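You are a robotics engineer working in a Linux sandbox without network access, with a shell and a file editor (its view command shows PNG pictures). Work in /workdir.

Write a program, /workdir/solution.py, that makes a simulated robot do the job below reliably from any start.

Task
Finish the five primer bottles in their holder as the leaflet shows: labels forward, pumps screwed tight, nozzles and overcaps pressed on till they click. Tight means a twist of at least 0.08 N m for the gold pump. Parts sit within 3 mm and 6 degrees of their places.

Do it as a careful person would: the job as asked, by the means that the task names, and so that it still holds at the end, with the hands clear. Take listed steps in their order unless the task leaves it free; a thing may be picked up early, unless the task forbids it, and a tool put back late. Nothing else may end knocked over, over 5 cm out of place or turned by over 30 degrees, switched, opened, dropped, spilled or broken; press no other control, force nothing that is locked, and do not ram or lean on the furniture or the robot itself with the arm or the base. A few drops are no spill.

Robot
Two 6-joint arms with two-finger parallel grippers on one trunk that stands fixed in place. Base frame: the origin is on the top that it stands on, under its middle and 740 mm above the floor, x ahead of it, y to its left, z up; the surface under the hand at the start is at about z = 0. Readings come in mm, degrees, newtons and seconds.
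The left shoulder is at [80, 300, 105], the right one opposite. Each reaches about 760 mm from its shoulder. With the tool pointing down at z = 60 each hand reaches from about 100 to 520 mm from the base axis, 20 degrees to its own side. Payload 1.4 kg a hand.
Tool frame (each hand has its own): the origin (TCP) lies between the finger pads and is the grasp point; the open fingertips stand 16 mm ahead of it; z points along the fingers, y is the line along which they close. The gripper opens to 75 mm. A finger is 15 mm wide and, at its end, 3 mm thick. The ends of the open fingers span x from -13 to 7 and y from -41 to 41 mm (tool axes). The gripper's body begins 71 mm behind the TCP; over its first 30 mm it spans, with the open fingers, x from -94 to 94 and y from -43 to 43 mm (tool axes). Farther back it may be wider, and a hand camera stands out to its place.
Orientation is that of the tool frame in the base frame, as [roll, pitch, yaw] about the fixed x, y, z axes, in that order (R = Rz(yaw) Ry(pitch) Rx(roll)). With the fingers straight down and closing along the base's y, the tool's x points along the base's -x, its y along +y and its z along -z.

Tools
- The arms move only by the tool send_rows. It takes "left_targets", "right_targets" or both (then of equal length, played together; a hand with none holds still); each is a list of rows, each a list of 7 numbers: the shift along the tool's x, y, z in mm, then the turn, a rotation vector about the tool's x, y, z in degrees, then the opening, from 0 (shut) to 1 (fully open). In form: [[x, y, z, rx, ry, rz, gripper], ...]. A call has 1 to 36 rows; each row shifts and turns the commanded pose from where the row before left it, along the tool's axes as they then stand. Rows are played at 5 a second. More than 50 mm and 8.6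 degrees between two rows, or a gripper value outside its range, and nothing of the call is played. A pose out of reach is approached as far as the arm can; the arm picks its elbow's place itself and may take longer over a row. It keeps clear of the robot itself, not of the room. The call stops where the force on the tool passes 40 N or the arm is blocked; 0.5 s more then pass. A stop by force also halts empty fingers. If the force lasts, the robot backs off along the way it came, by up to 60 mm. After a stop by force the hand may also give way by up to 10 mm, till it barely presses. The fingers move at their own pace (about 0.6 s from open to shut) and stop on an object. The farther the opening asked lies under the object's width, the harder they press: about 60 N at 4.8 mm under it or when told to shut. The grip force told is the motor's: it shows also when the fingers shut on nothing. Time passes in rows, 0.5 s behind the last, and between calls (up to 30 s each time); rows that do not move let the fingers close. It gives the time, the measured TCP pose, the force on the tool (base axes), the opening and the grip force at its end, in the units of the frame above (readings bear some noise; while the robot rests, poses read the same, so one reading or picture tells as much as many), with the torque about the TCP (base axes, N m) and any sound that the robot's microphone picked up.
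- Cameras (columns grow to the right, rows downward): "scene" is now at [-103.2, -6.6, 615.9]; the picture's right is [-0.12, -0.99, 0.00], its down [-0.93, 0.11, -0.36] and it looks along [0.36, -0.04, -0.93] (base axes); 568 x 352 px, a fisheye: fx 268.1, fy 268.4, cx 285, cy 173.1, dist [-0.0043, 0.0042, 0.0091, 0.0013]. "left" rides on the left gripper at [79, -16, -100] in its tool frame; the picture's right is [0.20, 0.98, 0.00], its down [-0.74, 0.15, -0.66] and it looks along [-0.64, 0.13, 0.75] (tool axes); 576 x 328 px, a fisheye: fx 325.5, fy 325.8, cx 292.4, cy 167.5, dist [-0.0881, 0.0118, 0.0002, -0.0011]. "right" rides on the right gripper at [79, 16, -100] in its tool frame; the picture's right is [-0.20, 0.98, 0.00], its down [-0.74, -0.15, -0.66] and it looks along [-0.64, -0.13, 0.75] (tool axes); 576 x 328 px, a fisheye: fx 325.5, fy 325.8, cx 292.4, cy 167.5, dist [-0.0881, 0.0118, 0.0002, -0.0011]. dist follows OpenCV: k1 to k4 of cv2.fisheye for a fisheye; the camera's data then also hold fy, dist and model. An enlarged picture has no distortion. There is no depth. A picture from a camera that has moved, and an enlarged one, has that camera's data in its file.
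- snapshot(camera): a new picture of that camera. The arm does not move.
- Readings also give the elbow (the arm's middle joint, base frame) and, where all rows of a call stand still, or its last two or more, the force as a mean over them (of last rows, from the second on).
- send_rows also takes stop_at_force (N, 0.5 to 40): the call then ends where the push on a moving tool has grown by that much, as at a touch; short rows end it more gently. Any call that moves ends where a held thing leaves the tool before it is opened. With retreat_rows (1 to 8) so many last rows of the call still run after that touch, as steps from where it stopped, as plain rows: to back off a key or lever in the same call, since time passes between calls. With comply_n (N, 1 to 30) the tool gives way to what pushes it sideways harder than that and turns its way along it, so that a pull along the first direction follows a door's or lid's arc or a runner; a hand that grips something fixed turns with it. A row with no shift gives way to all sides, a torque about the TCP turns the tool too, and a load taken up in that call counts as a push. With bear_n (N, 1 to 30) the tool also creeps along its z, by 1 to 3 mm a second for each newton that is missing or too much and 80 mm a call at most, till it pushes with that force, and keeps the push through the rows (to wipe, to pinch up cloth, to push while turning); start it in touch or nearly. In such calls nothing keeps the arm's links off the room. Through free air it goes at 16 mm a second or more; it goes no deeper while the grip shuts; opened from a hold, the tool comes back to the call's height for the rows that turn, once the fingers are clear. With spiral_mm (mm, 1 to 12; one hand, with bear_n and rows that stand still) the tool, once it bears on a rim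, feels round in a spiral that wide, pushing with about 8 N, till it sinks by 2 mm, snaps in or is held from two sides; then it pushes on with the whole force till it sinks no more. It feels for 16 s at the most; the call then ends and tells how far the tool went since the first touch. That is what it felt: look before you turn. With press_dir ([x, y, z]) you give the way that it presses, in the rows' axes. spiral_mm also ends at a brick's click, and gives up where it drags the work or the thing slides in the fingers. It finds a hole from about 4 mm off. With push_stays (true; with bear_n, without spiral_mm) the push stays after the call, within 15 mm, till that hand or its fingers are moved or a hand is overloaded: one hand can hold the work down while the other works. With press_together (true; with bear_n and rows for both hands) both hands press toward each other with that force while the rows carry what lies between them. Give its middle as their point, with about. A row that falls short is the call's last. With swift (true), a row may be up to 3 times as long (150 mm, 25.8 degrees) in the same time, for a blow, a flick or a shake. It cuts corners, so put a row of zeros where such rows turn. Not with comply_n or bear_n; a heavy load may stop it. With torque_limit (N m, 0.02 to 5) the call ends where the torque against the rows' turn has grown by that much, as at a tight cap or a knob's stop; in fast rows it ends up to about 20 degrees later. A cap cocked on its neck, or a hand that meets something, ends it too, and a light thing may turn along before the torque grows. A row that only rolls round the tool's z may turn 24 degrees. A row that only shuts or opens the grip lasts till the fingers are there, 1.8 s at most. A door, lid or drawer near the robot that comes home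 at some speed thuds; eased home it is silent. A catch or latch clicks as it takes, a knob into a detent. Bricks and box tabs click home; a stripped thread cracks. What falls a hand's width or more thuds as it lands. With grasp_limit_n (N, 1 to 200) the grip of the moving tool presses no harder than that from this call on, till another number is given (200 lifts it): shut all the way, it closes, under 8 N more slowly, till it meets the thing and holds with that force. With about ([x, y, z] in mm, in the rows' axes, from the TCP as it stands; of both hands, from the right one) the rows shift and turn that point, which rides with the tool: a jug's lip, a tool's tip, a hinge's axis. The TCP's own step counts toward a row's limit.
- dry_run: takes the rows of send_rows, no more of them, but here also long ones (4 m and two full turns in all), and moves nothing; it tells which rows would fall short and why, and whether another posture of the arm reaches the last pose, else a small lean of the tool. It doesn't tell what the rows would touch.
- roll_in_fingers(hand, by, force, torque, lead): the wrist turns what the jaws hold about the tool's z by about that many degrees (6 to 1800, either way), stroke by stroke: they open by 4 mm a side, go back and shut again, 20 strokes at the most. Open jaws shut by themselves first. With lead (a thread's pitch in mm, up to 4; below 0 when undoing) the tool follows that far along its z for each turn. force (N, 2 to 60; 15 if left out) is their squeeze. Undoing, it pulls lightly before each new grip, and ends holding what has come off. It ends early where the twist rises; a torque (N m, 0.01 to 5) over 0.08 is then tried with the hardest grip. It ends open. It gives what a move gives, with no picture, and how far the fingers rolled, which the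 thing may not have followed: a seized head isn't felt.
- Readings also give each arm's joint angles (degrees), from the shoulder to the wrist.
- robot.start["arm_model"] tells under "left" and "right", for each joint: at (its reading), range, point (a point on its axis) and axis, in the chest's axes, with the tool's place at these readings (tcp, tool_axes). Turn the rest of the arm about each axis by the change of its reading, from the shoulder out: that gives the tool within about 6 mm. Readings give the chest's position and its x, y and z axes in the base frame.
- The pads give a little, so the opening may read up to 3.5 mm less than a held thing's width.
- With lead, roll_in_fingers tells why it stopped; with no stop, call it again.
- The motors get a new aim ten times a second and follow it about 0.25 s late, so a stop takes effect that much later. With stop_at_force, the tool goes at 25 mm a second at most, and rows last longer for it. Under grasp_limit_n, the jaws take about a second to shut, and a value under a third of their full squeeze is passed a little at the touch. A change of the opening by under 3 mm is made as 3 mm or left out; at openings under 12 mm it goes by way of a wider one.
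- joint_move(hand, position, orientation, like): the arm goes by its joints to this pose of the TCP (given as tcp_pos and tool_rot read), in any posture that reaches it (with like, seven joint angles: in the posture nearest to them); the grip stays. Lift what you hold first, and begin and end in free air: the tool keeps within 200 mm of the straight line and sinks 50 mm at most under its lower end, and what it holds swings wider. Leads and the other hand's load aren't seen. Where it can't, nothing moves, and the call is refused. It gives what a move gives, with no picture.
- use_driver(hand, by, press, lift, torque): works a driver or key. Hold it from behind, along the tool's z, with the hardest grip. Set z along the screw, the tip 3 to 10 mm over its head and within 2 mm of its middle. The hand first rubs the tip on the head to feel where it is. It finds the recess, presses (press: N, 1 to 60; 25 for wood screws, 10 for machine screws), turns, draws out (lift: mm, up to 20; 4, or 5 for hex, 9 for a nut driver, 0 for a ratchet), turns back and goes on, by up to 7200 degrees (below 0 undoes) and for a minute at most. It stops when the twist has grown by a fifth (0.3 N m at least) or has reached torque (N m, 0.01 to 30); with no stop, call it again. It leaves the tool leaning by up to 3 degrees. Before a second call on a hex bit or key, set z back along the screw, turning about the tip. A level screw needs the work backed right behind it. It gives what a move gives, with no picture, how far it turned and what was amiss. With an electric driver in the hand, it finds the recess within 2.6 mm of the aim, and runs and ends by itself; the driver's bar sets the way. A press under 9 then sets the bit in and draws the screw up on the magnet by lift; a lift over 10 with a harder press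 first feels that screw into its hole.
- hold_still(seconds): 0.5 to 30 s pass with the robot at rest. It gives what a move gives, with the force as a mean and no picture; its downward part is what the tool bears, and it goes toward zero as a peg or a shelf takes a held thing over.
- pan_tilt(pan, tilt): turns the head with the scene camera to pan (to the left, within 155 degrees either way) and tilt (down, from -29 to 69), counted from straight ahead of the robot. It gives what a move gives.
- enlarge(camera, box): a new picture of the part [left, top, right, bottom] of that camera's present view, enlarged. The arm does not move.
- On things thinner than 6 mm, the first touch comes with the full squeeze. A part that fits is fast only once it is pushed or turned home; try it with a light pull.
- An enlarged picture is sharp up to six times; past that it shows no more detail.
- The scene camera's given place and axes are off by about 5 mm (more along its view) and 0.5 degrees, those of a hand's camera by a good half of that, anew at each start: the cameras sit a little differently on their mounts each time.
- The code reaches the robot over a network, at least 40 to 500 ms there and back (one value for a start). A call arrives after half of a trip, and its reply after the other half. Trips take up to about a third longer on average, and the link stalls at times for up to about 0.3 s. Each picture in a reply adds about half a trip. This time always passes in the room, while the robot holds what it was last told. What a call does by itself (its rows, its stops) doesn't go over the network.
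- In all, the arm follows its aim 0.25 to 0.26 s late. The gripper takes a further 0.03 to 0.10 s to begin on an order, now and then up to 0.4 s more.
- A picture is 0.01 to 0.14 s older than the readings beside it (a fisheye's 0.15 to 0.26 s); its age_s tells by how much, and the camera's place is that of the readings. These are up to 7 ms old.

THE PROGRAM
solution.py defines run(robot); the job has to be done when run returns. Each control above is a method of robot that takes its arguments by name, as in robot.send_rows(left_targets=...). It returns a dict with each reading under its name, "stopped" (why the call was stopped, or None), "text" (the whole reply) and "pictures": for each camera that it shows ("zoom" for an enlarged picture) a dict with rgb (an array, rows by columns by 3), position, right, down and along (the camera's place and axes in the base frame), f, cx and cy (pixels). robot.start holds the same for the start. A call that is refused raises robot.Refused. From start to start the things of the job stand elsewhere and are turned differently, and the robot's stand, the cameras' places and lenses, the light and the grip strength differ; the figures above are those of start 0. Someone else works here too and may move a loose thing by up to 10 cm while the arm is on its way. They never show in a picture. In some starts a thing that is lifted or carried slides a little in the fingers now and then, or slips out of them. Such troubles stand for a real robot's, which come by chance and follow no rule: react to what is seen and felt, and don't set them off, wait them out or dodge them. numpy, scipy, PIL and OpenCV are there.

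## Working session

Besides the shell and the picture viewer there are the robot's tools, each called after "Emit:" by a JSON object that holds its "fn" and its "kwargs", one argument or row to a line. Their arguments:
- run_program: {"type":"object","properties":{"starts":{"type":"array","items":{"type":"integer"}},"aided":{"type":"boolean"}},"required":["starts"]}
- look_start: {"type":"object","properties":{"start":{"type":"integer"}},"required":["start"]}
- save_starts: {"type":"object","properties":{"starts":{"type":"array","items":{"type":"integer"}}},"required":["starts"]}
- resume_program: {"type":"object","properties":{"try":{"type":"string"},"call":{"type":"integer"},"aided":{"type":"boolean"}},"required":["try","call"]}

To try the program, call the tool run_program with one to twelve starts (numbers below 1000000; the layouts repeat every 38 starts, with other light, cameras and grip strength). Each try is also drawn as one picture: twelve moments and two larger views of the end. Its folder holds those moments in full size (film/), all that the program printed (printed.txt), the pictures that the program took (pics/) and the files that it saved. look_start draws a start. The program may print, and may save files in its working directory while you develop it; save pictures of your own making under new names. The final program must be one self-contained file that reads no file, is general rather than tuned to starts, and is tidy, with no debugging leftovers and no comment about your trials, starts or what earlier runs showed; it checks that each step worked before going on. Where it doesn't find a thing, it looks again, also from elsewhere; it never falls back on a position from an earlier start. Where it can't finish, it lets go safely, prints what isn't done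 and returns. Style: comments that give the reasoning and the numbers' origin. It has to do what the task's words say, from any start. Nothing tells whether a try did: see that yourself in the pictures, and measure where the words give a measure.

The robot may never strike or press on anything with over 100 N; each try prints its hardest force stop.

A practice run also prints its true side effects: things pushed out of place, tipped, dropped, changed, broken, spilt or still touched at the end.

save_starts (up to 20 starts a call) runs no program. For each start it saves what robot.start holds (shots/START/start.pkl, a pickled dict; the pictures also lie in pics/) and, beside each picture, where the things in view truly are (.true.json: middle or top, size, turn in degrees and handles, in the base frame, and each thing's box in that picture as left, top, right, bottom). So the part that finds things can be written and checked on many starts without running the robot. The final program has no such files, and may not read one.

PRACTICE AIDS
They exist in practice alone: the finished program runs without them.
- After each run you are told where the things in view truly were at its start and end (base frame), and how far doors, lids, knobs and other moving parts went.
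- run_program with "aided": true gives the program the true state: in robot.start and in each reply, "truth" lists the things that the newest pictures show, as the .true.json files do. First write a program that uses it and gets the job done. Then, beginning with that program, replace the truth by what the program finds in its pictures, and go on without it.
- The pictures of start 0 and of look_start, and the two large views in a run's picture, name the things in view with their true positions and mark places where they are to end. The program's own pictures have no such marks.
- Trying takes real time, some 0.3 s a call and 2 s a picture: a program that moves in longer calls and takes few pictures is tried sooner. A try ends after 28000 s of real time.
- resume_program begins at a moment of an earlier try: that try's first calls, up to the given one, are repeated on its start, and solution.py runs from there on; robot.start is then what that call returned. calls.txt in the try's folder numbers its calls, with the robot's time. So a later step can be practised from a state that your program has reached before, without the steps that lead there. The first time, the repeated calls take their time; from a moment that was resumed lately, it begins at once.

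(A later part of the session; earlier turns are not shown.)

```bash
cd /workdir/dev; cat src/p0_head.py src/p4_robot.py
```

```text
"""Finish five primer bottles in their holder: bottles, pumps, nozzles, overcaps.

Lengths are in mm, angles in degrees, forces in N. Poses are 4 x 4 matrices in the base frame.
"""
import collections
import contextlib
import functools
import itertools

import cv2
import numpy as np
from scipy.optimize import least_squares
from scipy.spatial import ConvexHull
from scipy.spatial.transform import Rotation



def trace(*what):  # DEV
    if HOOK: HOOK[0](*what)  # DEV
HOOK = []  # DEV


# ======================================================================================
# Driving the robot
# ======================================================================================

class Trouble(Exception):
    """A step did not work out; whoever catches this looks again and tries anew."""


class NoWay(Trouble):
    """The arm cannot get there, and has not moved."""


class Blocked(Trouble):
    """The hand has met something."""


# What an arm's readings leave out: the joints' offsets, their flex in degrees per N m, the
# gears' play, and how the camera and the arm's foot sit. Means and spreads are from fits.
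OFFSET, FLEX, PLAY, MOUNT, FOOT = (slice(6 * k, 6 * k + 6) for k in range(5))
ERROR_MEAN = np.r_[[0] * 6, 0, 0.05, 0.15, 0.2, 1.0, 0, 0.1, 0.04, 0.04, 0.04, 0.04, 0.08, [0] * 12]
ERROR_SPREAD = np.r_[1.8, 1.5, 1.8, 2.2, 2.0, 3.0, 0.01, 0.07, 0.15, 0.4, 0.7, 0.1, [0.06] * 6,
                     [2.5] * 3, [0.3] * 3, 8, 5, 2.5, 0.3, 0.7, 0.01]


class Arm:
    """One arm. Poses and joint angles are the true ones unless they are called read or aim."""

    def __init__(self, rig, name):
        self.rig, self.name, self.side = rig, name, 1 if name == "left" else -1
        self.read = rig.tool_reading(name)
        self.aim, self.aim_known = self.read, False
        self.given_mount = inv(self.read) @ camera_pose(rig.lenses[name])
        self.play, self.motors = np.zeros(6), self.read_q
        self.lead = np.zeros(6)  # of the joints' aim over their readings, as last seen in free air
        self.opening = FULL_OPENING
        self.held = self.grip = self.hold = None  # the part in the fingers, how, and its pose in the tool's frame
        self.set_errors(ERROR_MEAN)

    def set_errors(self, errors):
        self.errors = errors
        self.mount = self.given_mount @ step(errors[MOUNT])
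        self.foot = moved(np.eye(4), errors[FOOT], arm_base(self.side))

    def bias(self, q):
        """True less read joint angles."""
        return self.errors[OFFSET] + self.errors[FLEX] * gravity_torques(self.side, q) - self.errors[PLAY] * self.play

    def frames(self, q):
        return [self.foot @ frame for frame in link_poses(self.side, q)]

    def forward(self, q):
        return self.foot @ forward(self.side, q)

    def inverse(self, T):
        return inverse(self.side, inv(self.foot) @ T)

    def room(self, q):
        return joint_room(q - self.errors[OFFSET])

    @property
    def read_q(self):
        return inverse(self.side, self.read)

    @property
    def q(self):
        return self.read_q + self.bias(self.read_q)

    @property
    def pose(self):
        return self.forward(self.q)

    @property
    def width(self):
        return self.rig.readings[self.name + "_gripper_width"]

    @property
    def parked(self):
        return abs(self.read_q - PARKED).max() < 12

    def note(self, read):
        """Take a new reading of the tool's pose."""
        self.read = read
        self.motors_at(self.read_q)
        if self.held:
            self.held.pose = self.pose @ self.hold

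    def motors_at(self, q):
        """Keep track of the side of its play on which each gear lies."""
        self.play = np.clip(self.play + (q - self.motors) / np.maximum(self.errors[PLAY], 0.03), -1, 1)
        self.motors = q

    def body(self, with_camera=True, q=None):
        q = self.q if q is None else q
        hand = hand_pieces(self.width) + CAMERA_PIECES[self.side] * with_camera
        return [Thing("robot", self.forward(q), hand)] + [
            Thing("robot", frame, pieces) for frame, pieces in zip(self.frames(q), LINK_PIECES)]

    def rows_to(self, aims):
        rows = []
        for aim in aims:
            rows.append([*map(float, twist_of(inv(self.aim) @ aim)), self.opening / FULL_OPENING])
            self.aim, q = aim, inverse(self.side, aim)
            self.motors_at(np.clip(self.motors, q - 0.5, q + 0.5))  # friction lets them lag so much
        return rows

    def aims_along(self, corners):
        """Aims along straight lines in joint space, each step just within the limit of a row."""
        aims, here = [], inverse(self.side, self.aim)
        for corner in corners:
            fine = np.linspace(here, corner, 60)
            poses = forward(self.side, fine)
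            steps = inv(poses[:-1]) @ poses[1:]
            sizes = np.maximum(norm(steps[:, :3, 3], axis=1) / 48,
                               np.degrees(Rotation.from_matrix(steps[:, :3, :3]).magnitude()) / 8.2)
            run = np.r_[0, np.cumsum(sizes + 1e-9)]
            at = np.interp(np.linspace(0, run[-1], int(run[-1]) + 2)[1:], run, np.linspace(0, 1, 60))
            aims += list(forward(self.side, here + at[:, None] * (corner - here)))
            here = corner
        return aims


class Rig:
    """The robot's controls, its newest readings and its cameras."""

    def __init__(self, robot):
        self.robot, self.readings = robot, robot.start
        self.lenses = robot.start["pictures"]
        self.arms = [Arm(self, "left"), Arm(self, "right")]
        self.wood = {name: wood_colour(picture) for name, picture in self.lenses.items()}
        self.head, self.head_error = camera_pose(self.lenses["scene"]), np.eye(4)
        self.things = []  # all that is known to stand on the bench
        self.snaps = 0    # how many have been heard
        self.dice = np.random.default_rng(2)

    def tool_reading(self, name):
        T = shift(*self.readings[name + "_tcp_pos"])
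        T[:3, :3] = Rotation.from_euler("xyz", self.readings[name + "_tool_rot"], degrees=True).as_matrix()
        return T

    def call(self, control, **arguments):
        try:
            reply = getattr(self.robot, control)(**arguments)
        except self.robot.Refused as refusal:
            for arm in self.arms:
                arm.aim, arm.aim_known = arm.read, False
            raise Trouble(f"{control} was refused: {refusal}") from None
        self.snaps += any(line.startswith("heard") and "snap" in line for line in reply["text"].splitlines())
        if "left_tcp_pos" in reply:
            self.readings = reply
            for arm in self.arms:
                arm.note(self.tool_reading(arm.name))
        return reply

    def play(self, aims, **options):
        """Send each arm through its aims. Gives the last reply; after a stop the rest is dropped."""
        count = max(len(each) for each in aims.values())
        aims = {arm: list(each) + [each[-1]] * (count - len(each)) for arm, each in aims.items()}
        for first in range(0, count, 36):
            rows = {arm.name + "_targets": arm.rows_to(each[first:first + 36]) for arm, each in aims.items()}
            reply = self.call("send_rows", **rows, **options)
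            if "out of reach" in reply["text"]:
                reply["stopped"] = "out of reach"
            if reply["stopped"] or "bear_n" in options or "comply_n" in options:
                for arm in aims:
                    arm.aim, arm.aim_known = arm.read, False
            if reply["stopped"]:
                break
        return reply

    def besides(self, *things):
        return [thing for thing in self.things if thing not in things]

    def turn_head(self, pan, tilt):
        self.call("pan_tilt", pan=pan, tilt=tilt)
        self.head = camera_pose(self.call("snapshot", camera="scene")["pictures"]["scene"])

    def look(self, arm, points):
        """An enlarged view of these points, from that arm's camera or (with None) the head's."""
        name = arm.name if arm else "scene"
        lens = self.lenses[name]
        pose = arm.pose @ arm.mount if arm else self.head @ self.head_error
        pixels = fisheye_pixels(lens, apply(inv(pose), points))
        size = np.array(lens["rgb"].shape[1::-1])
        low, high = np.clip(pixels.min(0), 0, size), np.clip(pixels.max(0), 0, size)
        half = np.clip((high - low).max() / 2, 48, size / 2)  # 96 px is the sharpest enlargement
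        middle = np.clip((low + high) / 2, half, size - half)
        corners = [int(round(v)) for v in (*(middle - half), *(middle + half))]
        picture = self.call("enlarge", camera=name, box=corners)["pictures"]["zoom"]
        if arm:
            arm.note(camera_pose(picture) @ inv(arm.given_mount))
            pose = arm.pose @ arm.mount
        else:
            pose = camera_pose(picture) @ self.head_error
        parts = [part for each in self.arms for part in each.body(with_camera=each is not arm)]
        return View(picture, pose, self.wood[name], parts)
```

```bash
cd /workdir/dev; cat src/p9_handling.py
```

```text
# ======================================================================================
# Taking a part and putting it down
# ======================================================================================

def look_at(arm, point, radius=62.0):
    """A close view; a field of this size is still sharp, yet does not resolve the glossy rims."""
    return arm.rig.look(arm, around(point, radius))


def measure(view, thing, others, reach, spread, twists=(0.0,), pivot=None):
    """A thing's pose in a view, if it lies within reach mm of where it was thought to be."""
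    starts = (thing.pose, locate(view, thing, others, reach, twists))
    fit = max((Fit([view], thing, others, spread, reach=7, pivot=pivot, start=start) for start in starts),
              key=lambda each: each.score)
    trace("measure", view, thing, fit, others)
    if fit.score < 0.55 or fit.count < 25 or fit.seen < 0.2 * (thing.kind in KINDS):
        raise Trouble(f"the {thing.kind} is not where it should be")
    return fit.pose


def remeasure(view, part, others, reach):
    """Measure a loose part anew. The bench fixes its height and tilt."""
    twists = (0, -7, 7) if part.kind in COLOURS or not stands(part) else (0,)
    on_bench = part.corners()[:, 2].min() < 4 and not 0.1 < abs(part.axis[2]) < 0.99
    rest = (0.7, 0.4, 0.4) if on_bench else (3, 4, 4)
    part.pose = measure(view, part, others, reach, (reach, reach, *rest, 8), twists)


def inspect(arm, part):
    """Measure the part with the hand's camera, and also those that the fingers have to pass."""
    view = look_at(arm, part.middle, 74)
    try:
        remeasure(view, part, arm.rig.besides(part), 12.0)
    except Trouble:  # it may have rolled, or been pushed
        remeasure(view, part, arm.rig.besides(part), 36.0)
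    tell_ends(view, part, arm.rig.besides(part))
    for other in arm.rig.besides(part):
        if other.kind in KINDS and other.distance(apply(part.pose, part.skin)).min() < 35:
            with contextlib.suppress(Trouble):
                remeasure(view, other, arm.rig.besides(other), 4.0)


def slid_poses(view, part, others, axes, pivot):
    """The likeliest few poses of a part that may have slid and swung between the pads."""
    slides, found = np.array([(x, 0, z) for x in range(-16, 17) for z in range(-8, 23)]) @ axes.T, []
    for tilt in range(-48, 49, 4):
        guess = part.at(moved(part.pose, np.r_[0, 0, 0, tilt * axes[:, 1]], pivot))
        outline = Outline(view, guess, others, count=120, plain=True)
        if len(outline.points) > 10:
            scores = outline.agreement(view.project(outline.points[:, None] + slides) - outline.pixels[:, None])
            found.append((scores.max(), shift(*slides[scores.argmax()]) @ guess.pose))
    return [pose for _, pose in sorted(found, key=lambda each: -each[0])[:6]]


def measure_hold(arm, view):
    """Measure how the held part sits. The pads centre it and keep it square to them, but it may slide."""
    part, axes = arm.held, arm.pose[:3, :3]
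    pivot, others = part.point(arm.grip.height), arm.rig.besides(part)

    def fitted(pose, spread):
        return Fit([view], part.at(pose), others, spread, reach=7, axes=axes, pivot=pivot, plain=True)

    if in_sight(view.eye, apply(part.pose, part.skin), others).mean() < 0.4 and holds(arm, arm.grip):
        return  # something stands before it; it is measured again before it is let go
    fit = fitted(part.pose, (1.5, 0.3, 1.5, 0.7, 3, 1.5))
    if fit.score < 0.9:
        # The wide search may find something by chance, so it has to match clearly better.
        fits = [fitted(pose, (2, 0.3, 2, 0.7, 4, 1.5)) for pose in slid_poses(view, part, others, axes, pivot)]
        fit = max([fit] + fits, key=lambda each: each.score - 0.06 * (each is not fit))
    trace("hold", view, part, fit, others)
    if fit.score < 0.65:
        raise Trouble(f"the {part.kind} is not in the fingers as it should be")
    part.pose, arm.hold = fit.pose, inv(arm.pose) @ fit.pose


def holds(arm, grip):
    """The pads give a little, so the opening reads up to 3.5 mm less than the part's width."""
    return max(grip.width - 4.5, 1.0) < arm.width < grip.width + 1.5


def vantage(move):
    """The tool's pose from which to measure the part: right before the grasp or, if it is hidden from there, swung round it."""
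    arm, part, T = move.arm, move.part, move.part.pose @ inv(move.hold)
    poses = np.array([drawn_back(T @ turn("y", swing), HOVER + abs(swing)) for swing in (0, -20, 20, -40, 40, -60, 60)])
    points, others = apply(part.pose, part.skin), arm.rig.besides(part)
    shown = np.array([in_sight((pose @ arm.mount)[:3, 3], points, others).mean() for pose in poses])
    shown[1:] *= rate(arm, [poses[1:]], move.grip.opening) > 3
    return poses[np.minimum(shown, 0.6).argmax()]


def approach(moves):
    """Bring the hand before the part for the first of these moves that the arm can make. Gives that, or None."""
    failed = collections.defaultdict(list)
    for move in moves:
        arm, T = move.arm, move.part.pose @ inv(move.hold)
        if len(failed[arm]) < 40 and not any(abs(arm.inverse(T) - q).max() < 7 for q in failed[arm]):
            take_turn(arm)
            arm.opening = move.grip.opening
            try:
                travel(arm, arm.inverse(vantage(move)), onward=[drawn_back(T, HOVER), drawn_back(T, -3)])
                return move
            except NoWay:
                failed[arm].append(arm.inverse(T))
    return None


def grasp(move):
    """Go in from before the part, and shut the fingers on it."""
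    arm, part, grip = move.arm, move.part, move.grip
    T = part.pose @ inv(move.hold)
    if angle_between(arm.pose[:3, 2], T[:3, 2]) > 15:
        travel(arm, arm.inverse(drawn_back(T, HOVER)), margin=12.0)
    steer(arm, drawn_back(T, 35), 1.5)
    steer(arm, T, 0.8)
    set_opening(arm, 0.0, grasp_limit_n=grip.squeeze)
    trace("gripped", arm)
    if not holds(arm, grip):
        raise Trouble(f"the fingers did not get hold of the {part.kind}")
    hold = inv(arm.pose) @ part.pose
    hold[1, 3] -= apply(hold, (0, 0, grip.height))[1]
    arm.held, arm.grip, arm.hold = part, grip, aligned(hold, hold[:3, 2] * (1, 0, 1), apply(hold, (0, 0, grip.height)))


def still_suits(move):
    """Measure the part from close by, and tell whether the move can be made as planned."""
    arm, part = move.arm, move.part
    believed = part.at(part.pose)
    inspect(arm, part)
    if 6 < norm(part.middle - believed.middle) < 15:
        steer(arm, shift(*part.middle - believed.middle) @ arm.pose, 3.0)
        inspect(arm, part)
    return (norm(part.middle - believed.middle) < 15 and part.axis @ believed.axis > 0
            and rate_grasps(arm, part, move.grip, (part.pose @ inv(move.hold))[None])[0] > -1)


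def pick(move):
    grasp(move)
    rise(move.arm, 30)
    measure_hold(move.arm, look_at(move.arm, move.part.middle))


def let_go(arm, height):
    """Open a little and draw back straight up."""
    opening, arm.held = min(arm.width + 12, FULL_OPENING), None
    set_opening(arm, opening)
    rise(arm, height)


def bring(arm, goals, height):
    """Carry the held part to that height over the first of these goals that the arm can get to."""
    for goal in goals[:12]:
        T = goal @ inv(arm.hold)
        with contextlib.suppress(NoWay):
            travel(arm, reachable(arm, raised(T, height)), margin=15.0, onward=[raised(T, -3)])
            return goal
    raise Trouble(f"the {arm.held.kind} cannot be brought there as it is held")


def put_down(arm, wished=()):
    """Put the held part on the bench: in the wished pose if there is one, else wherever there is room."""
    part = arm.held
    others = sorted(rests(arm, part, arm.grip, arm.hold, free_spots(arm.rig)), key=lambda each: -each[0])
    T = bring(arm, [*wished, *(pose for _, pose in others)], 35) @ inv(arm.hold)
    try:
        measure_hold(arm, look_at(arm, part.middle))
    finally:  # a part that cannot be made out is lowered all the same, by feel
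        T = raised(T, max(-apply(T @ arm.hold, part.skin)[:, 2].min(), 2 - lowest(arm, arm.inverse(T))))
        try:
            steer(arm, raised(T, 5), 1.5)
            go_through(arm, line(arm.pose, raised(T, -1), 3.0))
        except Blocked:
            relax(arm)
        let_go(arm, 35)
    part.pose = come_to_rest(part, part.pose).pose


# ======================================================================================
# Fitting the parts
# ======================================================================================

# The height of each part's lower end over the bottle's, once it is home; measured in pictures.
SEATS = {"pump": 9.2, "nozzle": 87.0, "overcap": 78.2}
PUMP_LOOSE, THREAD_PITCH = 15.7, 3.2  # an unscrewed pump rests on the thread, two turns higher


def stack_pieces(colour, count):
    """What shows of a bottle and the parts on it; count is 1 for the bare bottle."""
    body, neck, mouth, *labels = SHAPES[colour]
    collar, step, stem, _, _, nozzle, overcap = (
        piece.raised(height) for kind, height in SEATS.items() for piece in SHAPES[kind])
    return [body, *labels] + ([neck, mouth], [collar, step, stem], [collar, step, nozzle], [collar, overcap])[count - 1]


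def carry_over(arm, base, seat):
    """Carry the held part to just above its seat on base. Gives the seat, turned as suits the arm best."""
    goals, scores = seatings(arm, arm.held, arm.hold, seat, base)
    order = np.argsort(-scores)
    return bring(arm, goals[order[scores[order] > -1]], STROKES[arm.held.kind] + 16)


class Fitting:
    """Brings a part to its seat on base, which is the holder or a bottle in it."""

    def __init__(self, arm, part, base, seat):
        self.arm, self.part, self.base, self.seat = arm, part, base, seat
        self.error = np.eye(4)  # by which base and seat seem to be displaced, to the arm as it now stands
        self.stroke = STROKES[part.kind]

    def tool(self, height):
        """The tool's pose that holds the part so high over its seat."""
        return raised(self.error @ self.seat @ inv(self.arm.hold), height)

    def height(self):
        return self.part.pose[2, 3] - (self.error @ self.seat)[2, 3]

    def find_base(self, view, pivot):
        """Measure where base seems to be; if it shows too little, what is known so far has to do."""
        with contextlib.suppress(Trouble):
            seen = measure(view, self.base.at(self.error @ self.base.pose), self.arm.rig.besides(self.base),
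                           4, (2, 2, 1, 0.3, 0.3, 0.7), pivot=pivot)
            self.error = seen @ inv(self.base.pose)

    def find_on_seat(self):
        """Measure the part, which is not held and should be on its seat; gives its twist from there."""
        pivot = self.part.point(GRIPS[self.part.kind][0].height)
        view = look_at(self.arm, pivot, 75)
        self.find_base(view, pivot)
        others = self.arm.rig.besides(self.part, self.base) + [self.base.at(self.error @ self.base.pose)]
        self.part.pose = measure(view, self.part.at(self.error @ self.seat), others, 8, (0.7, 0.7, 6, 2, 2, 3), pivot=pivot)
        return twist_of(inv(self.error @ self.seat) @ self.part.pose)

    def line_up(self, look_height, height, lead=0.0):
        """Look from look_height, and then bring the part to that height, true to the axis at lead over its end.

        Part and base are measured in one picture, so that what is left of the arm's errors drops out.
        """
        arm, part, entry = self.arm, self.part, apply(self.seat, (0, 0, self.stroke))
        steer(arm, self.tool(look_height), 4.0)
        view = look_at(arm, (entry + part.middle) / 2, 55 + part.radius * 0.8)
        measure_hold(arm, view)
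        self.find_base(view, entry)
        steer(arm, self.tool(height), 0.9 if part.kind == "pump" else 0.6, point=apply(arm.hold, (0, 0, lead)))

    def push(self, overshoot, force):
        """Aim at most so far past the seat, till the hand feels that force or a snap is heard.

        The arm gives by 1 to 3 mm for each newton, so the force grows gently.
        """
        arm, snaps, start = self.arm, self.arm.rig.snaps, self.height()
        heights = np.linspace(start, -overshoot, int((start + overshoot) / 3.5) + 2)[1:]
        for some in np.array_split(heights, max(len(heights) // 3, 1)):
            reply = arm.rig.play({arm: aims_for(arm, [self.tool(height) for height in some])})
            felt = reply[arm.name + "_ft_force"][2]
            trace("push", some[-1], self.height(), felt, arm.rig.snaps - snaps)
            if arm.rig.snaps > snaps or reply["stopped"] or felt > force or self.height() < -8:
                break
        relax(arm)
        return arm.rig.snaps > snaps

    def insert(self):
        """Lower the held bottle or pump till it rests on its seat, and let go."""
        for _ in range(3):
            self.line_up(self.stroke + 13, self.stroke + 4)
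            with contextlib.suppress(Blocked):
                if self.part.kind == "pump":  # the thin tube finds its way, but the collar has little play
                    self.line_up(20, 14, lead=52)
                self.push(6, 12)
                if abs(self.height()) < 4:
                    return let_go(self.arm, 30)
            relax(self.arm)
        raise Trouble(f"the {self.part.kind} does not go in")

    def press(self):
        """Press the held nozzle or overcap till it snaps on, which takes 10 to 13 N. Tells whether it did."""
        return self.push(90, 28)

    def press_on(self):
        """Once the part may have entered it is raised but little, and let go in any case: it would take the bottle along."""
        self.line_up(self.stroke + 13, self.stroke + 4)
        try:
            for _ in range(2):
                if self.press():
                    return
                self.line_up(min(self.stroke, self.height() + 8) + 3, min(self.stroke, self.height() + 8) + 2)
            if not self.press():
                raise Trouble(f"the {self.part.kind} did not snap on")
        finally:
            let_go(self.arm, 25)


class Screwing:
    """Screws a pump down from above, stroke by stroke.

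    The fingers stand 44 mm off the wrist's axis, so the whole arm has to go round with them.
    """

    FINGERTIPS = 67.0  # over the bottle's lower end: on the collar, loose or tight, and clear of the shoulder
    OPENING = 39.0

    def __init__(self, rig, stack, pump):
        self.rig, self.stack, self.pump = rig, stack, pump
        self.point = stack.point(self.FINGERTIPS)
        self.arm = self.first = self.span = None

    def pose(self, angle):
        """The tool's pose so far, clockwise, from where a stroke begins."""
        return hand_pose(self.point, self.first - angle, np.zeros_like(angle)) @ shift(z=-16)

    def turned(self):
        return (self.first - heading(-self.arm.pose[:3, 0]) + 60) % 360 - 60

    def strokes(self):
        """The strokes for which there is room, as (arm, first heading, span); the long and roomy ones first."""
        self.first, runs = 0.0, []
        poses = self.pose(np.arange(0, 360, 5.0))
        for arm in self.rig.arms:
            scores = rate(arm, [poses, raised(poses, 8)], self.OPENING, [self.stack, self.pump])
            for first, count in itertools.product(range(0, 72, 2), range(7, 42, 4)):
                worst = scores[(first + np.arange(count)) % 72].min()
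                if worst > 0:
                    runs.append((count + 2 * min(worst, 9) + 6 * (not arm.parked), arm, -5.0 * first, 5.0 * (count - 1)))
        return [run[1:] for run in sorted(runs, key=lambda run: -run[0])]

    def approach(self):
        for self.arm, self.first, self.span in self.strokes()[:60:3]:
            take_turn(self.arm)
            self.arm.opening = self.OPENING
            with contextlib.suppress(NoWay):
                travel(self.arm, reachable(self.arm, raised(self.pose(0), 42)), margin=15.0,
                       onward=self.pose(np.linspace(0, self.span + 3, 7)))
                return
        raise Trouble("no hand has room to turn the pump")

    def swing(self, to, sink=0.0, **options):
        angles = np.linspace(self.turned(), to, int(abs(to - self.turned()) / 7.5) + 2)[1:]
        poses = [raised(self.pose(angle), -sink * (1 + angle / 360 * THREAD_PITCH / 2)) for angle in angles]
        self.arm.lead = np.zeros(6)  # it changes all along the stroke
        return self.rig.play({self.arm: aims_for(self.arm, poses)}, **options)["stopped"]

    def run(self):
        self.approach()
        arm = self.arm
        fitting = Fitting(arm, self.pump, self.stack, raised(self.stack.pose, SEATS["pump"]))
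        fitting.find_base(look_at(arm, self.stack.point(60), 70), self.point)
        self.point = apply(fitting.error, self.point)
        steer(arm, arm.forward(reachable(arm, raised(self.pose(0), 25))), 1.5)
        # The twist passes 0.08 N m some 30 degrees before a hard stop. A stop at 0.3 N m is well
        # above the wrist's friction, and counts once a fresh grip meets it again at once.
        total, stops = 0.0, 0
        while stops < 2:
            if total > 1500:
                raise Trouble("the pump does not get tight")
            steer(arm, self.pose(0), 0.9)
            set_opening(arm, 0.0, grasp_limit_n=35.0)
            if not holds(arm, GRIPS["pump"][0]):
                raise Trouble("the fingers did not get hold of the pump's collar")
            stopped = self.swing(self.span, sink=2.0, torque_limit=0.3)
            trace("stroke", self.turned(), stopped)
            if stopped and "torque" not in stopped:
                raise Trouble("the hand was stopped while it turned the pump")
            stops = 0 if not stopped else stops + 1 if self.turned() < 30 else 1
            total += max(self.turned(), 40)
            set_opening(arm, self.OPENING)
            find_aim(arm)
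            if stops < 2 and self.swing(0.0):
                raise Trouble("the hand was stopped on its way back round the pump")
        rise(arm, 35)
        if total < 500 and fitting.find_on_seat()[2] > 2.5:  # it takes two turns from where it rests
            raise Trouble("the pump is stuck before it is down")
```

```bash
cd /workdir/dev; cat src/p8_grasps.py src/pa_job.py
```

```text
# ======================================================================================
# Choosing how to take a part and where to put it
# ======================================================================================

class Grip:
    """One way of holding a kind of part."""

    def __init__(self, width, height, depth, squeeze):
        self.width = width      # across the place where it is held
        self.height = height    # of that place over the part's lower end
        self.depth = depth      # of that place along the tool's z; the fingertips end at 16
        self.squeeze = squeeze  # the pads' friction is about 0.7, so they pass on 1.4 times this
        self.opening = width + 11


# A part is fitted with its first grip. The others are for moving a pump whose collar is hemmed
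# in, by its body or tube, and for turning over a nozzle that is upside down, by its rim.
GRIPS = {colour: [Grip(34.0, 47.0, 5.0, 30.0)] for colour in COLOURS}
GRIPS["pump"] = [Grip(25.0, 61.0, 8.5, 30.0), Grip(9.2, 43.0, 11.0, 20.0),
                 Grip(3.6, 24.0, 11.0, 20.0), Grip(3.6, 8.0, 11.0, 20.0)]
GRIPS["nozzle"] = [Grip(15.9, 8.0, 10.0, 25.0), Grip(15.9, 4.5, 11.5, 25.0)]
GRIPS["overcap"] = [Grip(25.4, 19.0, 8.0, 20.0)]
# How far each part goes straight down from where it first meets what takes it.
STROKES = {**dict.fromkeys(COLOURS, HOLDER_TOP - POCKET_FLOOR), "pump": 60.1, "nozzle": 8.2, "overcap": 22.8}
HOVER = 52.0  # so far back along the fingers, their tips are clear of any part and the camera has it in view

# With that arm and grip, take part so that it has the pose hold in the tool's frame, and bring it to
# goal: its seat at pocket or, if that is None, another place on the bench.
Move = collections.namedtuple("Move", "score arm part grip hold goal pocket")


def stands(part):
    return abs(part.axis[2]) > 0.8


def drawn_back(T, distance):
    return T @ shift(z=-distance)


def hand_gaps(arm, poses, opening, thing):
    balls = hand_balls(arm.side, opening)
    return gaps(apply(poses, balls[:, :3]), balls[:, 3], [thing])


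def rate(arm, stations, opening, without=(), carried=()):
    """How good each way of the tool is; stations holds a stack of poses for each stage of these ways.

    The score is about the least room on the way, in mm or in degrees of a joint, and 12 at the
    most. Below 0 the way won't do.
    """
    q = arm.inverse(np.array(stations))
    room = arm.room(q).min(0)
    gap = np.where(room > 2, FAR, -99.0)
    for stage in q:
        alive = gap > -3
        if alive.any():
            gap[alive] = np.minimum(gap[alive], clearance(arm, stage[alive], opening, carried, without))
    return np.minimum(np.minimum(gap - 1.5, room + 2), 9.0) + np.minimum(gap, 15) / 8 + np.minimum(room, 20) / 18 - 0.2


def rate_grasps(arm, part, grip, poses, without=()):
    """The hand comes along its fingers, and lifts straight up."""
    stations = [poses, drawn_back(poses, 20), drawn_back(poses, HOVER), raised(poses, 30)]
    return rate(arm, stations, grip.opening, [part, *without])


def grasps(arm, part, grip, without=()):
    """The arm's possible grasps of the part, as lists of (score, hold) in which the part leans alike in the fingers."""
    if part.kind in COLOURS:
        spins = np.arange(0, 360, 90)
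    else:
        spins = heading(part.pose[2, :3]) + np.arange(0, 360, 12)
    turns, leans = (each.ravel() for each in np.meshgrid(np.arange(len(spins)), np.arange(-180, 180, 7.5)))
    poses = drawn_back(part.pose @ hand_pose((0, 0, grip.height), spins[turns], leans), grip.depth)
    slant = np.degrees(np.arccos(np.clip(-poses[:, 2, 2], -1, 1)))
    bank = np.degrees(np.arcsin(np.clip(abs(poses[:, 2, 1]), 0, 1)))
    # Where the fingertips would come too near to what the part rests on, slide them up between the pads.
    tips = [(x, y * (grip.opening / 2 + 2.5), 16) for x in (FINGER_FRONT, FINGER[1, 1]) for y in (1, -1)]
    ground = part.corners()[:, 2].min()
    lack = np.maximum((2.2 if ground < 4 else ground + 3.2) - apply(poses, tips)[..., 2].min(-1), 0)
    upward = UP - poses[:, :3, 1] * poses[:, 2:3, 1]
    poses[:, :3, 3] += upward * (lack / np.maximum(upward[:, 2], 0.1))[:, None]
    chosen = np.flatnonzero((slant < 54) & (bank < 40) & (lack < 3.6) & (arm.room(arm.inverse(poses)) > 2))
    if not len(chosen):
        return []
    poses = poses[chosen]
    fits = hand_gaps(arm, poses, grip.width, part) > -1.2
    for distance in (0, 12, 24, 38):
        fits &= hand_gaps(arm, drawn_back(poses, distance), grip.opening, part) > 2.5
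    chosen, poses, groups = chosen[fits], poses[fits], collections.defaultdict(list)
    for k, pose, score in zip(chosen, poses, rate_grasps(arm, part, grip, poses, without)):
        if score > 0:
            awkward = 0.015 * slant[k] + 0.03 * bank[k] + 0.5 * GRIPS[part.kind].index(grip)
            groups[leans[k], turns[k] % 2 * (part.kind in COLOURS)].append(
                (score * (1 - awkward / 12), inv(pose) @ part.pose))
    return [sorted(group, key=lambda each: -each[0]) for group in groups.values()]


def ease(arms, part, without=()):
    """The score of the part's best grasp."""
    return max((group[0][0] for arm in arms for grip in GRIPS[part.kind]
                for group in grasps(arm, part, grip, without)), default=0.0)


def jointly(*scores):
    """A move is as good as its worst stage; the others only tell equals apart."""
    return 0.9 * min(scores) + 0.1 * np.mean(scores)


def seatings(arm, part, hold, seat, base, without=()):
    """The poses that are as good as seat for the part, and the score of bringing it there, held so."""
    goals = seat @ turn("z", np.arange(0, 360, 180 if part.kind in COLOURS else 10))
    poses, stroke, grip = goals @ inv(hold), STROKES[part.kind], GRIPS[part.kind][0]
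    stations = [raised(poses, height) for height in (0, stroke / 2 + 5, stroke + 14)]
    scores = rate(arm, stations, grip.opening, [part, *without] + [base] * (base.kind == "stack"))
    if part.kind != "pump":  # from right above the part hides its seat, and from the side that is out of the picture
        scores *= np.interp(angle_between((inv(hold) @ arm.mount)[:3, 3], UP), (7, 22, 78, 95), (0.7, 1, 1, 0.35))
    return goals, np.where(hand_gaps(arm, poses, grip.width, base) > 0.5, scores, -99)


def direct_moves(arms, part, seat, base, pocket, known, without=()):
    """All moves that bring the part to its seat in one go; known keeps what has been worked out already."""
    moves, grip = [], GRIPS[part.kind][0]
    for arm in arms:
        if (arm, part) not in known:
            known[arm, part] = grasps(arm, part, grip, without)
        for group in known[arm, part]:
            hold = group[0][1]
            key = (arm, pocket, *np.round(hold[:3, 2], 2), round(abs(hold[1, 0])) * (part.kind in COLOURS))
            if key not in known:
                known[key] = seatings(arm, part, hold, seat, base, without)[1].max()
            moves += [Move(jointly(score, known[key]), arm, part, grip, hold, seat, pocket)
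                      for score, hold in group if known[key] > 0]
    return moves


def free_spots(rig):
    """A few roomy places on the bench that both arms reach."""
    cells = np.array([(x, y, 12.0) for x in range(150, 451, 15) for y in range(-300, 301, 15)])
    room = np.min([thing.distance(cells) * (0.6 if thing.kind == "holder" else 1) for thing in rig.things], axis=0)
    worth, spots = np.minimum(room, 65) - 0.07 * norm(cells[:, :2] - (230, 0), axis=1), []
    while len(spots) < 7:
        spots.append(cells[worth.argmax()])
        worth[norm(cells - spots[-1], axis=1) < 55] = -np.inf
    return np.array(spots)


def rests(arm, part, grip, hold, spots):
    """Poses in which the arm can put the part, held so, down at one of these spots: (score, pose)."""
    upright = np.degrees(np.arctan2(-hold[0, 2], -hold[2, 2]))  # the hand's lean at which it stands
    points, yaws, found = apply(hold, part.skin), np.tile(np.arange(0, 360, 20), len(spots)), []
    tipping = np.degrees(np.arctan2(part.pieces[0].half[0], part.local_middle[2]))
    for tilt in (90, -90) if part.kind == "pump" else (0, 90, -90):
        wanted = (upright + tilt + 180) % 360 - 180
        # Near the bench the hand cannot lean far; a part that is let go past its tipping point topples the rest.
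        spare = min((90 - tipping if tilt else tipping) - 12, 30)
        for lean in {np.clip(wanted, -most, most) for most in (35, 54) if abs(wanted) < most + spare}:
            poses = hand_pose(np.zeros(3), yaws, np.full(len(yaws), lean))
            poses[:, :2, 3] = np.repeat(spots, 18, axis=0)[:, :2] - apply(poses @ hold, [part.local_middle])[:, 0, :2]
            poses[:, 2, 3] = -apply(poses[0], points)[:, 2].min()
            scores = rate(arm, [poses, raised(poses, 35)], grip.opening, [part], points)
            scores *= (1 - 0.012 * abs(wanted - lean)) * (0.5 if tilt and part.kind != "pump" else 1)
            found += [(scores[k], poses[k] @ hold) for k in np.flatnonzero(scores > 0)]
    return found


def relay_moves(arms, part):
    """The best moves that put the part down at a free spot, from where it may be easier to take."""
    moves, spots = [], free_spots(arms[0].rig)
    for arm in arms:
        options = [(group, grip) for grip in GRIPS[part.kind] for group in grasps(arm, part, grip)]
        for group, grip in sorted(options, key=lambda option: -option[0][0][0])[:14 if part.kind == "pump" else 30]:
            for placing, pose in rests(arm, part, grip, group[0][1], spots):
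                tool = pose @ inv(group[0][1])
                moves += [Move(jointly(score, placing), arm, part, grip, hold, tool @ hold, None)
                          for score, hold in group[:5]]
    return moves


def righting(arms, part, lying, known):
    """The score of the best move that would stand the part up if it lay so; known keeps what has been worked out."""
    best, grip = 0.0, GRIPS[part.kind][0]
    for arm in arms:
        for score, hold in (group[0] for group in grasps(arm, lying, grip, [part])):
            key = (arm, "up", *np.round(hold[:3, 2], 2))
            if key not in known:
                placings = rests(arm, part, grip, hold, free_spots(arm.rig))
                known[key] = max((placing for placing, pose in placings if pose[2, 2] > 0.8), default=0.0)
            best = max(best, min(score, known[key]))
    return best


def come_to_rest(part, pose):
    """The part as it will stand or lie once it is let go in that pose."""
    axis = pose[:3, 2] * ((0, 0, 1) if abs(pose[2, 2]) > 0.7 else (1, 1, 0))
    resting = part.at(aligned(pose, axis, apply(pose, part.local_middle)))
    return resting.at(raised(resting.pose, -resting.corners()[:, 2].min()))


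# ======================================================================================
# The job
# ======================================================================================

STEPS = ("bottle", "pump", "nozzle", "overcap")  # the leaflet's order: all five of each in turn
EASY, FAIR = 8.0, 4.5  # scores of moves that leave room for errors of some millimetres, and of about one
MOST_STEPS = 120       # twenty are needed if no part has to be put aside or turned over
MOST_SETBACKS = 5      # in a row, with no part gone home in between


class Job:
    def __init__(self, robot):
        self.rig = Rig(robot)
        self.holder = None
        self.counts = [0] * 5     # how many parts are home at each pocket, from the left
        self.stacks = [None] * 5  # each bottle with these parts, as one thing
        self.doubtful = []        # pockets at which a part may have been left on its seat, but not home
        self.stale = True         # whether the loose parts have to be looked for
        self.setbacks = 0         # since the last part went home
        self.tried = []           # the tool's poses at the grasps that were tried since then

    # ---- what is where

    def kind_for(self, pocket):
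        return STEPS[self.counts[pocket]] if self.counts[pocket] else COLOURS[pocket]

    def open_pockets(self):
        return [k for k, count in enumerate(self.counts) if count == min(self.counts)]

    def base(self, pocket):
        return self.stacks[pocket] or self.holder

    def floor(self, pocket):
        return self.holder.pose @ shift(0, PITCH * (2 - pocket), POCKET_FLOOR)

    def seat(self, pocket):
        """Where the pocket's next part is to be let go."""
        return raised(self.floor(pocket), {**SEATS, "pump": PUMP_LOOSE}.get(self.kind_for(pocket), 0.0))

    def loose(self, *kinds):
        """The loose parts of these kinds (or of all), from the left."""
        parts = [thing for thing in self.rig.things if thing.kind in (kinds or KINDS)]
        return sorted(parts, key=lambda part: -part.middle[1])

    def record(self, pocket, part):
        """The part is home, and from now on one with its bottle."""
        self.counts[pocket] += 1
        stack = Thing("stack", self.floor(pocket), stack_pieces(COLOURS[pocket], self.counts[pocket]))
        self.rig.things = self.rig.besides(part, self.stacks[pocket]) + [stack]
        self.stacks[pocket], self.doubtful, self.setbacks, self.tried = stack, [], 0, []

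    def find_fittings(self, pan, tilt):
        """Find the fixed things with the head turned so. Gives a calibration on them, or None."""
        rig = self.rig
        rig.head_error = np.eye(4)
        rig.turn_head(pan, tilt)
        view = rig.look(None, slab((200, 400), (-430, 530), (0,)).corners)
        self.holder = holder = find_holder([view])
        holder.pose = Fit([view], holder, [], (10, 10, 0.01, 0.01, 0.01, 3), reach=8).pose
        rack = Thing("rack", holder.pose @ shift(60, -240))  # the two are bolted down together
        rig.things = [holder, rack, Thing("pole", np.eye(4)), *(Thing("foot", shift(*arm_base(side))) for side in (1, -1)),
                      *(Thing("other", holder.pose, pieces) for pieces in FITTINGS)]
        calibration = Calibration(rig, [holder, rack])
        for pan in (30, 0, -30):
            rig.turn_head(pan, tilt)
            calibration.sight(None, rig.look(None, np.vstack([holder.corners(), rack.corners()])))
        rig.things.append(find_leaflet([view], holder))
        return calibration if len(calibration.sightings) > 1 else None

    def prepare(self):
        """Find the fixed things, and calibrate both arms and all cameras on them."""
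        self.rig.play({arm: arm.aims_along([PARKED]) for arm in self.rig.arms})
        calibration = self.find_fittings(0, 58) or self.find_fittings(20, 52) or self.find_fittings(-20, 64)
        if calibration is None:
            raise Trouble("the holder is not to be seen")
        for arm in self.rig.arms:
            calibration.run(arm)
            park(arm)

    def take_stock(self):
        """Forget where the loose parts were, and find them afresh."""
        former = self.loose()
        self.rig.things = self.rig.besides(*former)
        wanted = collections.Counter(kind for pocket, colour in enumerate(COLOURS)
                                     for kind in (colour, *STEPS[1:])[self.counts[pocket]:])
        survey(self.rig, self.holder, wanted, former)
        self.stale = False
        trace("stock", self)

    # ---- choosing the next move

    @contextlib.contextmanager
    def holder_filled(self):
        """For planning: as if all bottles stood in the holder."""
        things, stacks = self.rig.things, self.stacks
        self.stacks = [stack or Thing("stack", self.floor(k), SHAPES[COLOURS[k]]) for k, stack in enumerate(stacks)]
        self.rig.things = self.rig.besides(*stacks) + self.stacks
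        try:
            yield
        finally:
            self.rig.things, self.stacks = things, stacks

    def wiser(self, moves):
        """These moves, with those marked down that are like one that has been tried in vain."""
        def times_tried(T):
            return sum(norm(T[:3, 3] - other[:3, 3]) < 25 and norm(twist_of(inv(T) @ other)[3:]) < 25 for other in self.tried)

        return [move._replace(score=move.score * 0.5 ** times_tried(move.part.pose @ inv(move.hold))) for move in moves]

    def direct(self, part, pocket, known, without=()):
        return self.wiser(direct_moves(self.rig.arms, part, self.seat(pocket), self.base(pocket), pocket, known, without))

    def relays(self, part, pockets=()):
        """Moves that put the part elsewhere, judged also by how well it can be fitted at pockets from there."""
        moves, verdicts, known = [], {}, {}
        for move in sorted(self.wiser(relay_moves(self.rig.arms, part)), key=lambda move: -move.score):
            resting = come_to_rest(part, move.goal)
            way = resting.pose[:2, 0 if stands(resting) else 2] * (part.kind in COLOURS or not stands(resting))
            key = (*np.round(resting.middle / 30), *np.round(way * 2), round(resting.axis[2]))
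            if key not in verdicts and len(verdicts) < 40 and sum(score > EASY for score in verdicts.values()) < 5:
                onward = [each.score for pocket in pockets for each in self.direct(resting, pocket, known, [part])]
                if part.kind != "pump" and not stands(resting):
                    onward.append(0.7 * righting(self.rig.arms, part, resting, known))
                verdicts[key] = max(onward, default=0.0) if pockets else ease(self.rig.arms, resting, [part])
            moves.append(move._replace(score=jointly(move.score, max(verdicts.get(key, 0.0), 0.5))))
        return moves

    def in_the_way(self):
        """Parts that lie on the holder, or so near to it that its bottles would hem them in."""
        for part in self.loose():
            gap = self.holder.pieces[0].distance(apply(inv(self.holder.pose), part.corners() * (1, 1, 0) + 5 * UP)).min()
            if gap < -2:
                yield part
            elif gap < 80 and part.kind not in COLOURS and min(self.counts) == 0:
                with self.holder_filled():
                    later = ease(self.rig.arms, part)
                if later < FAIR and ease(self.rig.arms, part) > later + 1:
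                    yield part

    def hindrances(self, part):
        """The loose parts without which this one would be easier to take."""
        near = sorted(self.loose(), key=lambda other: other.distance(apply(part.pose, part.skin)).min())
        near, before = [other for other in near if other is not part][:5], ease(self.rig.arms, part)
        for count in range(1, len(near) + 1):
            if before < FAIR and ease(self.rig.arms, part, near[:count]) > before + 2:
                return near[:count][::-1]
        return []

    def ways_to_free(self, part, moves):
        """Lists of moves: the fair ones among these, those that make room round the part, and the rest."""
        yield [move for move in moves if move.score >= FAIR]
        for other in self.hindrances(part):
            yield self.relays(other)
        yield [move for move in moves if move.score < FAIR]

    def options(self):
        """Lists of possible moves, those that are preferred first."""
        for part in self.in_the_way():
            yield from self.ways_to_free(part, self.relays(part))
        pockets, known, moves = self.open_pockets(), {}, collections.defaultdict(list)
        # Parts from the left go to pockets on the left, so that mostly one arm reaches both.
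        pairs = sorted((abs(rank - order) * (part.kind not in COLOURS), order, rank, part, pocket)
                       for order, pocket in enumerate(pockets)
                       for rank, part in enumerate(self.loose(self.kind_for(pocket))))
        for *_, part, pocket in pairs:
            direct = self.direct(part, pocket, known)
            yield [move for move in direct if move.score >= EASY]
            moves[part] += [move for move in direct if move.score < EASY]
        for part in moves:  # a second grasp has its risks, too
            relays = self.relays(part, [pocket for *_, other, pocket in pairs if other is part][:2])
            moves[part] += [move._replace(score=0.75 * move.score) for move in relays]
            yield [move for move in moves[part] if move.score >= FAIR]
        for part in moves:
            yield from self.ways_to_free(part, [move for move in moves[part] if move.score < FAIR])

    def approach(self, moves):
        """The best of these moves that can be made, or None."""
        return approach(sorted(moves, key=lambda move: -move.score + 0.5 * move.arm.parked))

    # ---- doing it

    def find_on_seat(self, pocket):
        """Look from a few sides whether the pocket's next part sits on its seat, and if so, get it home."""
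        part, base = Thing(self.kind_for(pocket), self.seat(pocket)), self.base(pocket)
        self.rig.things = [thing for thing in self.rig.things if thing.kind not in KINDS or not overlap(thing, part)] + [part]
        grip = GRIPS[part.kind][0]
        moves = [Move(score, arm, part, grip, hold, part.pose, pocket) for arm in self.rig.arms
                 for group in grasps(arm, part, grip) for score, hold in group if abs(hold[0, 2]) < 0.45]
        for _ in range(3):
            move = self.approach(moves)
            if move is None:
                break
            fitting = Fitting(move.arm, part, base, move.goal)
            try:
                fitting.find_on_seat()
            except Trouble:
                moves = [other for other in moves if angle_between(other.hold[1, :3], move.hold[1, :3]) > 50]
            else:
                return self.finish(move, fitting)
        self.rig.things.remove(part)

    def finish(self, move, fitting):
        """See to it that a part that sits on its seat is home."""
        part, self.doubtful = move.part, [move.pocket]
        if part.kind in COLOURS:
            off = fitting.find_on_seat()
            trace("seated", off)
            if norm(off[:3]) > 3.5 or norm(off[3:]) > 5:
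                self.doubtful = []
                raise Trouble(f"the {part.kind} bottle does not sit in its pocket")
        elif part.kind == "pump":
            Screwing(self.rig, fitting.base, part).run()
        else:
            was_down = fitting.height() < 1  # then it may have snapped on before
            grasp(move)
            snapped = fitting.press()
            let_go(move.arm, 25)
            if not snapped and not was_down:
                raise Trouble(f"the {part.kind} did not snap on")
        self.record(move.pocket, part)

    def step(self):
        """Get one part home, or at least nearer to that."""
        trace("step", self)
        if self.doubtful:
            return self.find_on_seat(self.doubtful.pop())
        if self.stale:
            self.take_stock()
        move = next(filter(None, map(self.approach, self.options())), None)
        if move is None:
            self.doubtful = self.open_pockets()
            raise Trouble(f"no {STEPS[min(self.counts)]} can be taken")
        trace("move", self, move, move.pocket)
        self.tried.append(move.part.pose @ inv(move.hold))
        if not still_suits(move):
            return
        pick(move)
        if move.pocket is None:
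            return put_down(move.arm, [move.goal])
        base = self.base(move.pocket)
        fitting = Fitting(move.arm, move.part, base, carry_over(move.arm, base, move.goal))
        self.doubtful = [move.pocket]
        if move.part.kind in ("nozzle", "overcap"):
            fitting.press_on()
            return self.record(move.pocket, move.part)
        fitting.insert()
        self.finish(move, fitting)

    def free_hands(self):
        """Put down what a hand still holds, and draw both arms back."""
        for arm in self.rig.arms:
            if not arm.parked:
                relax(arm)
                if arm.held and holds(arm, arm.grip):
                    self.doubtful = []
                    with contextlib.suppress(Trouble):
                        rise(arm, max(OVER_PARTS - arm.held.corners()[:, 2].min(), 5))
                    put_down(arm)
                else:
                    with contextlib.suppress(Trouble):
                        let_go(arm, 30)
                park(arm)

    def work(self):
        for _ in range(MOST_STEPS):
            if min(self.counts) == len(STEPS) or self.setbacks > MOST_SETBACKS:
                return
            try:
                if self.stale:
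                    self.free_hands()
                self.step()
            except Exception as trouble:  # whatever went wrong, the hands must not stay as they are
                print(f"Looking again, as {trouble}.")
                trace("trouble", self, trouble)
                self.setbacks += 1
                self.stale = True

    def looks_right(self, stack):
        """Whether the head's camera sees the bottle with its parts where it should stand."""
        for tilt in (55, 45):
            self.rig.turn_head(heading(stack.middle), tilt)
            with contextlib.suppress(Trouble):
                pose = measure(self.rig.look(None, around(stack.middle, 110)), stack, self.rig.besides(stack),
                               4, (2, 2, 2, 0.5, 0.5, 1))
                if norm(pose[:3, 3] - stack.pose[:3, 3]) < 7:
                    return True
        return False

    def report(self):
        faults = [f"the {colour} bottle is not in the holder" if count == 0 else f"the {colour} bottle has no {STEPS[count]}"
                  for colour, count in zip(COLOURS, self.counts) if count < len(STEPS)]
        faults += [f"the {colour} bottle does not look right" for colour, stack in zip(COLOURS, self.stacks)
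                   if stack and not self.looks_right(stack)]
        faults += [f"the {arm.name} hand is not clear" for arm in self.rig.arms if not arm.parked]
        print("Not done: " + "; ".join(faults) + "." if faults else "All five bottles are finished.")

    def run(self):
        try:
            self.prepare()
        except Trouble as trouble:
            print(f"Cannot begin, as {trouble}.")
        else:
            self.work()
        self.wind_up()

    def wind_up(self):
        for _ in range(3):
            with contextlib.suppress(Trouble):
                self.free_hands()
        self.report()


def run(robot):
    Job(robot).run()
```

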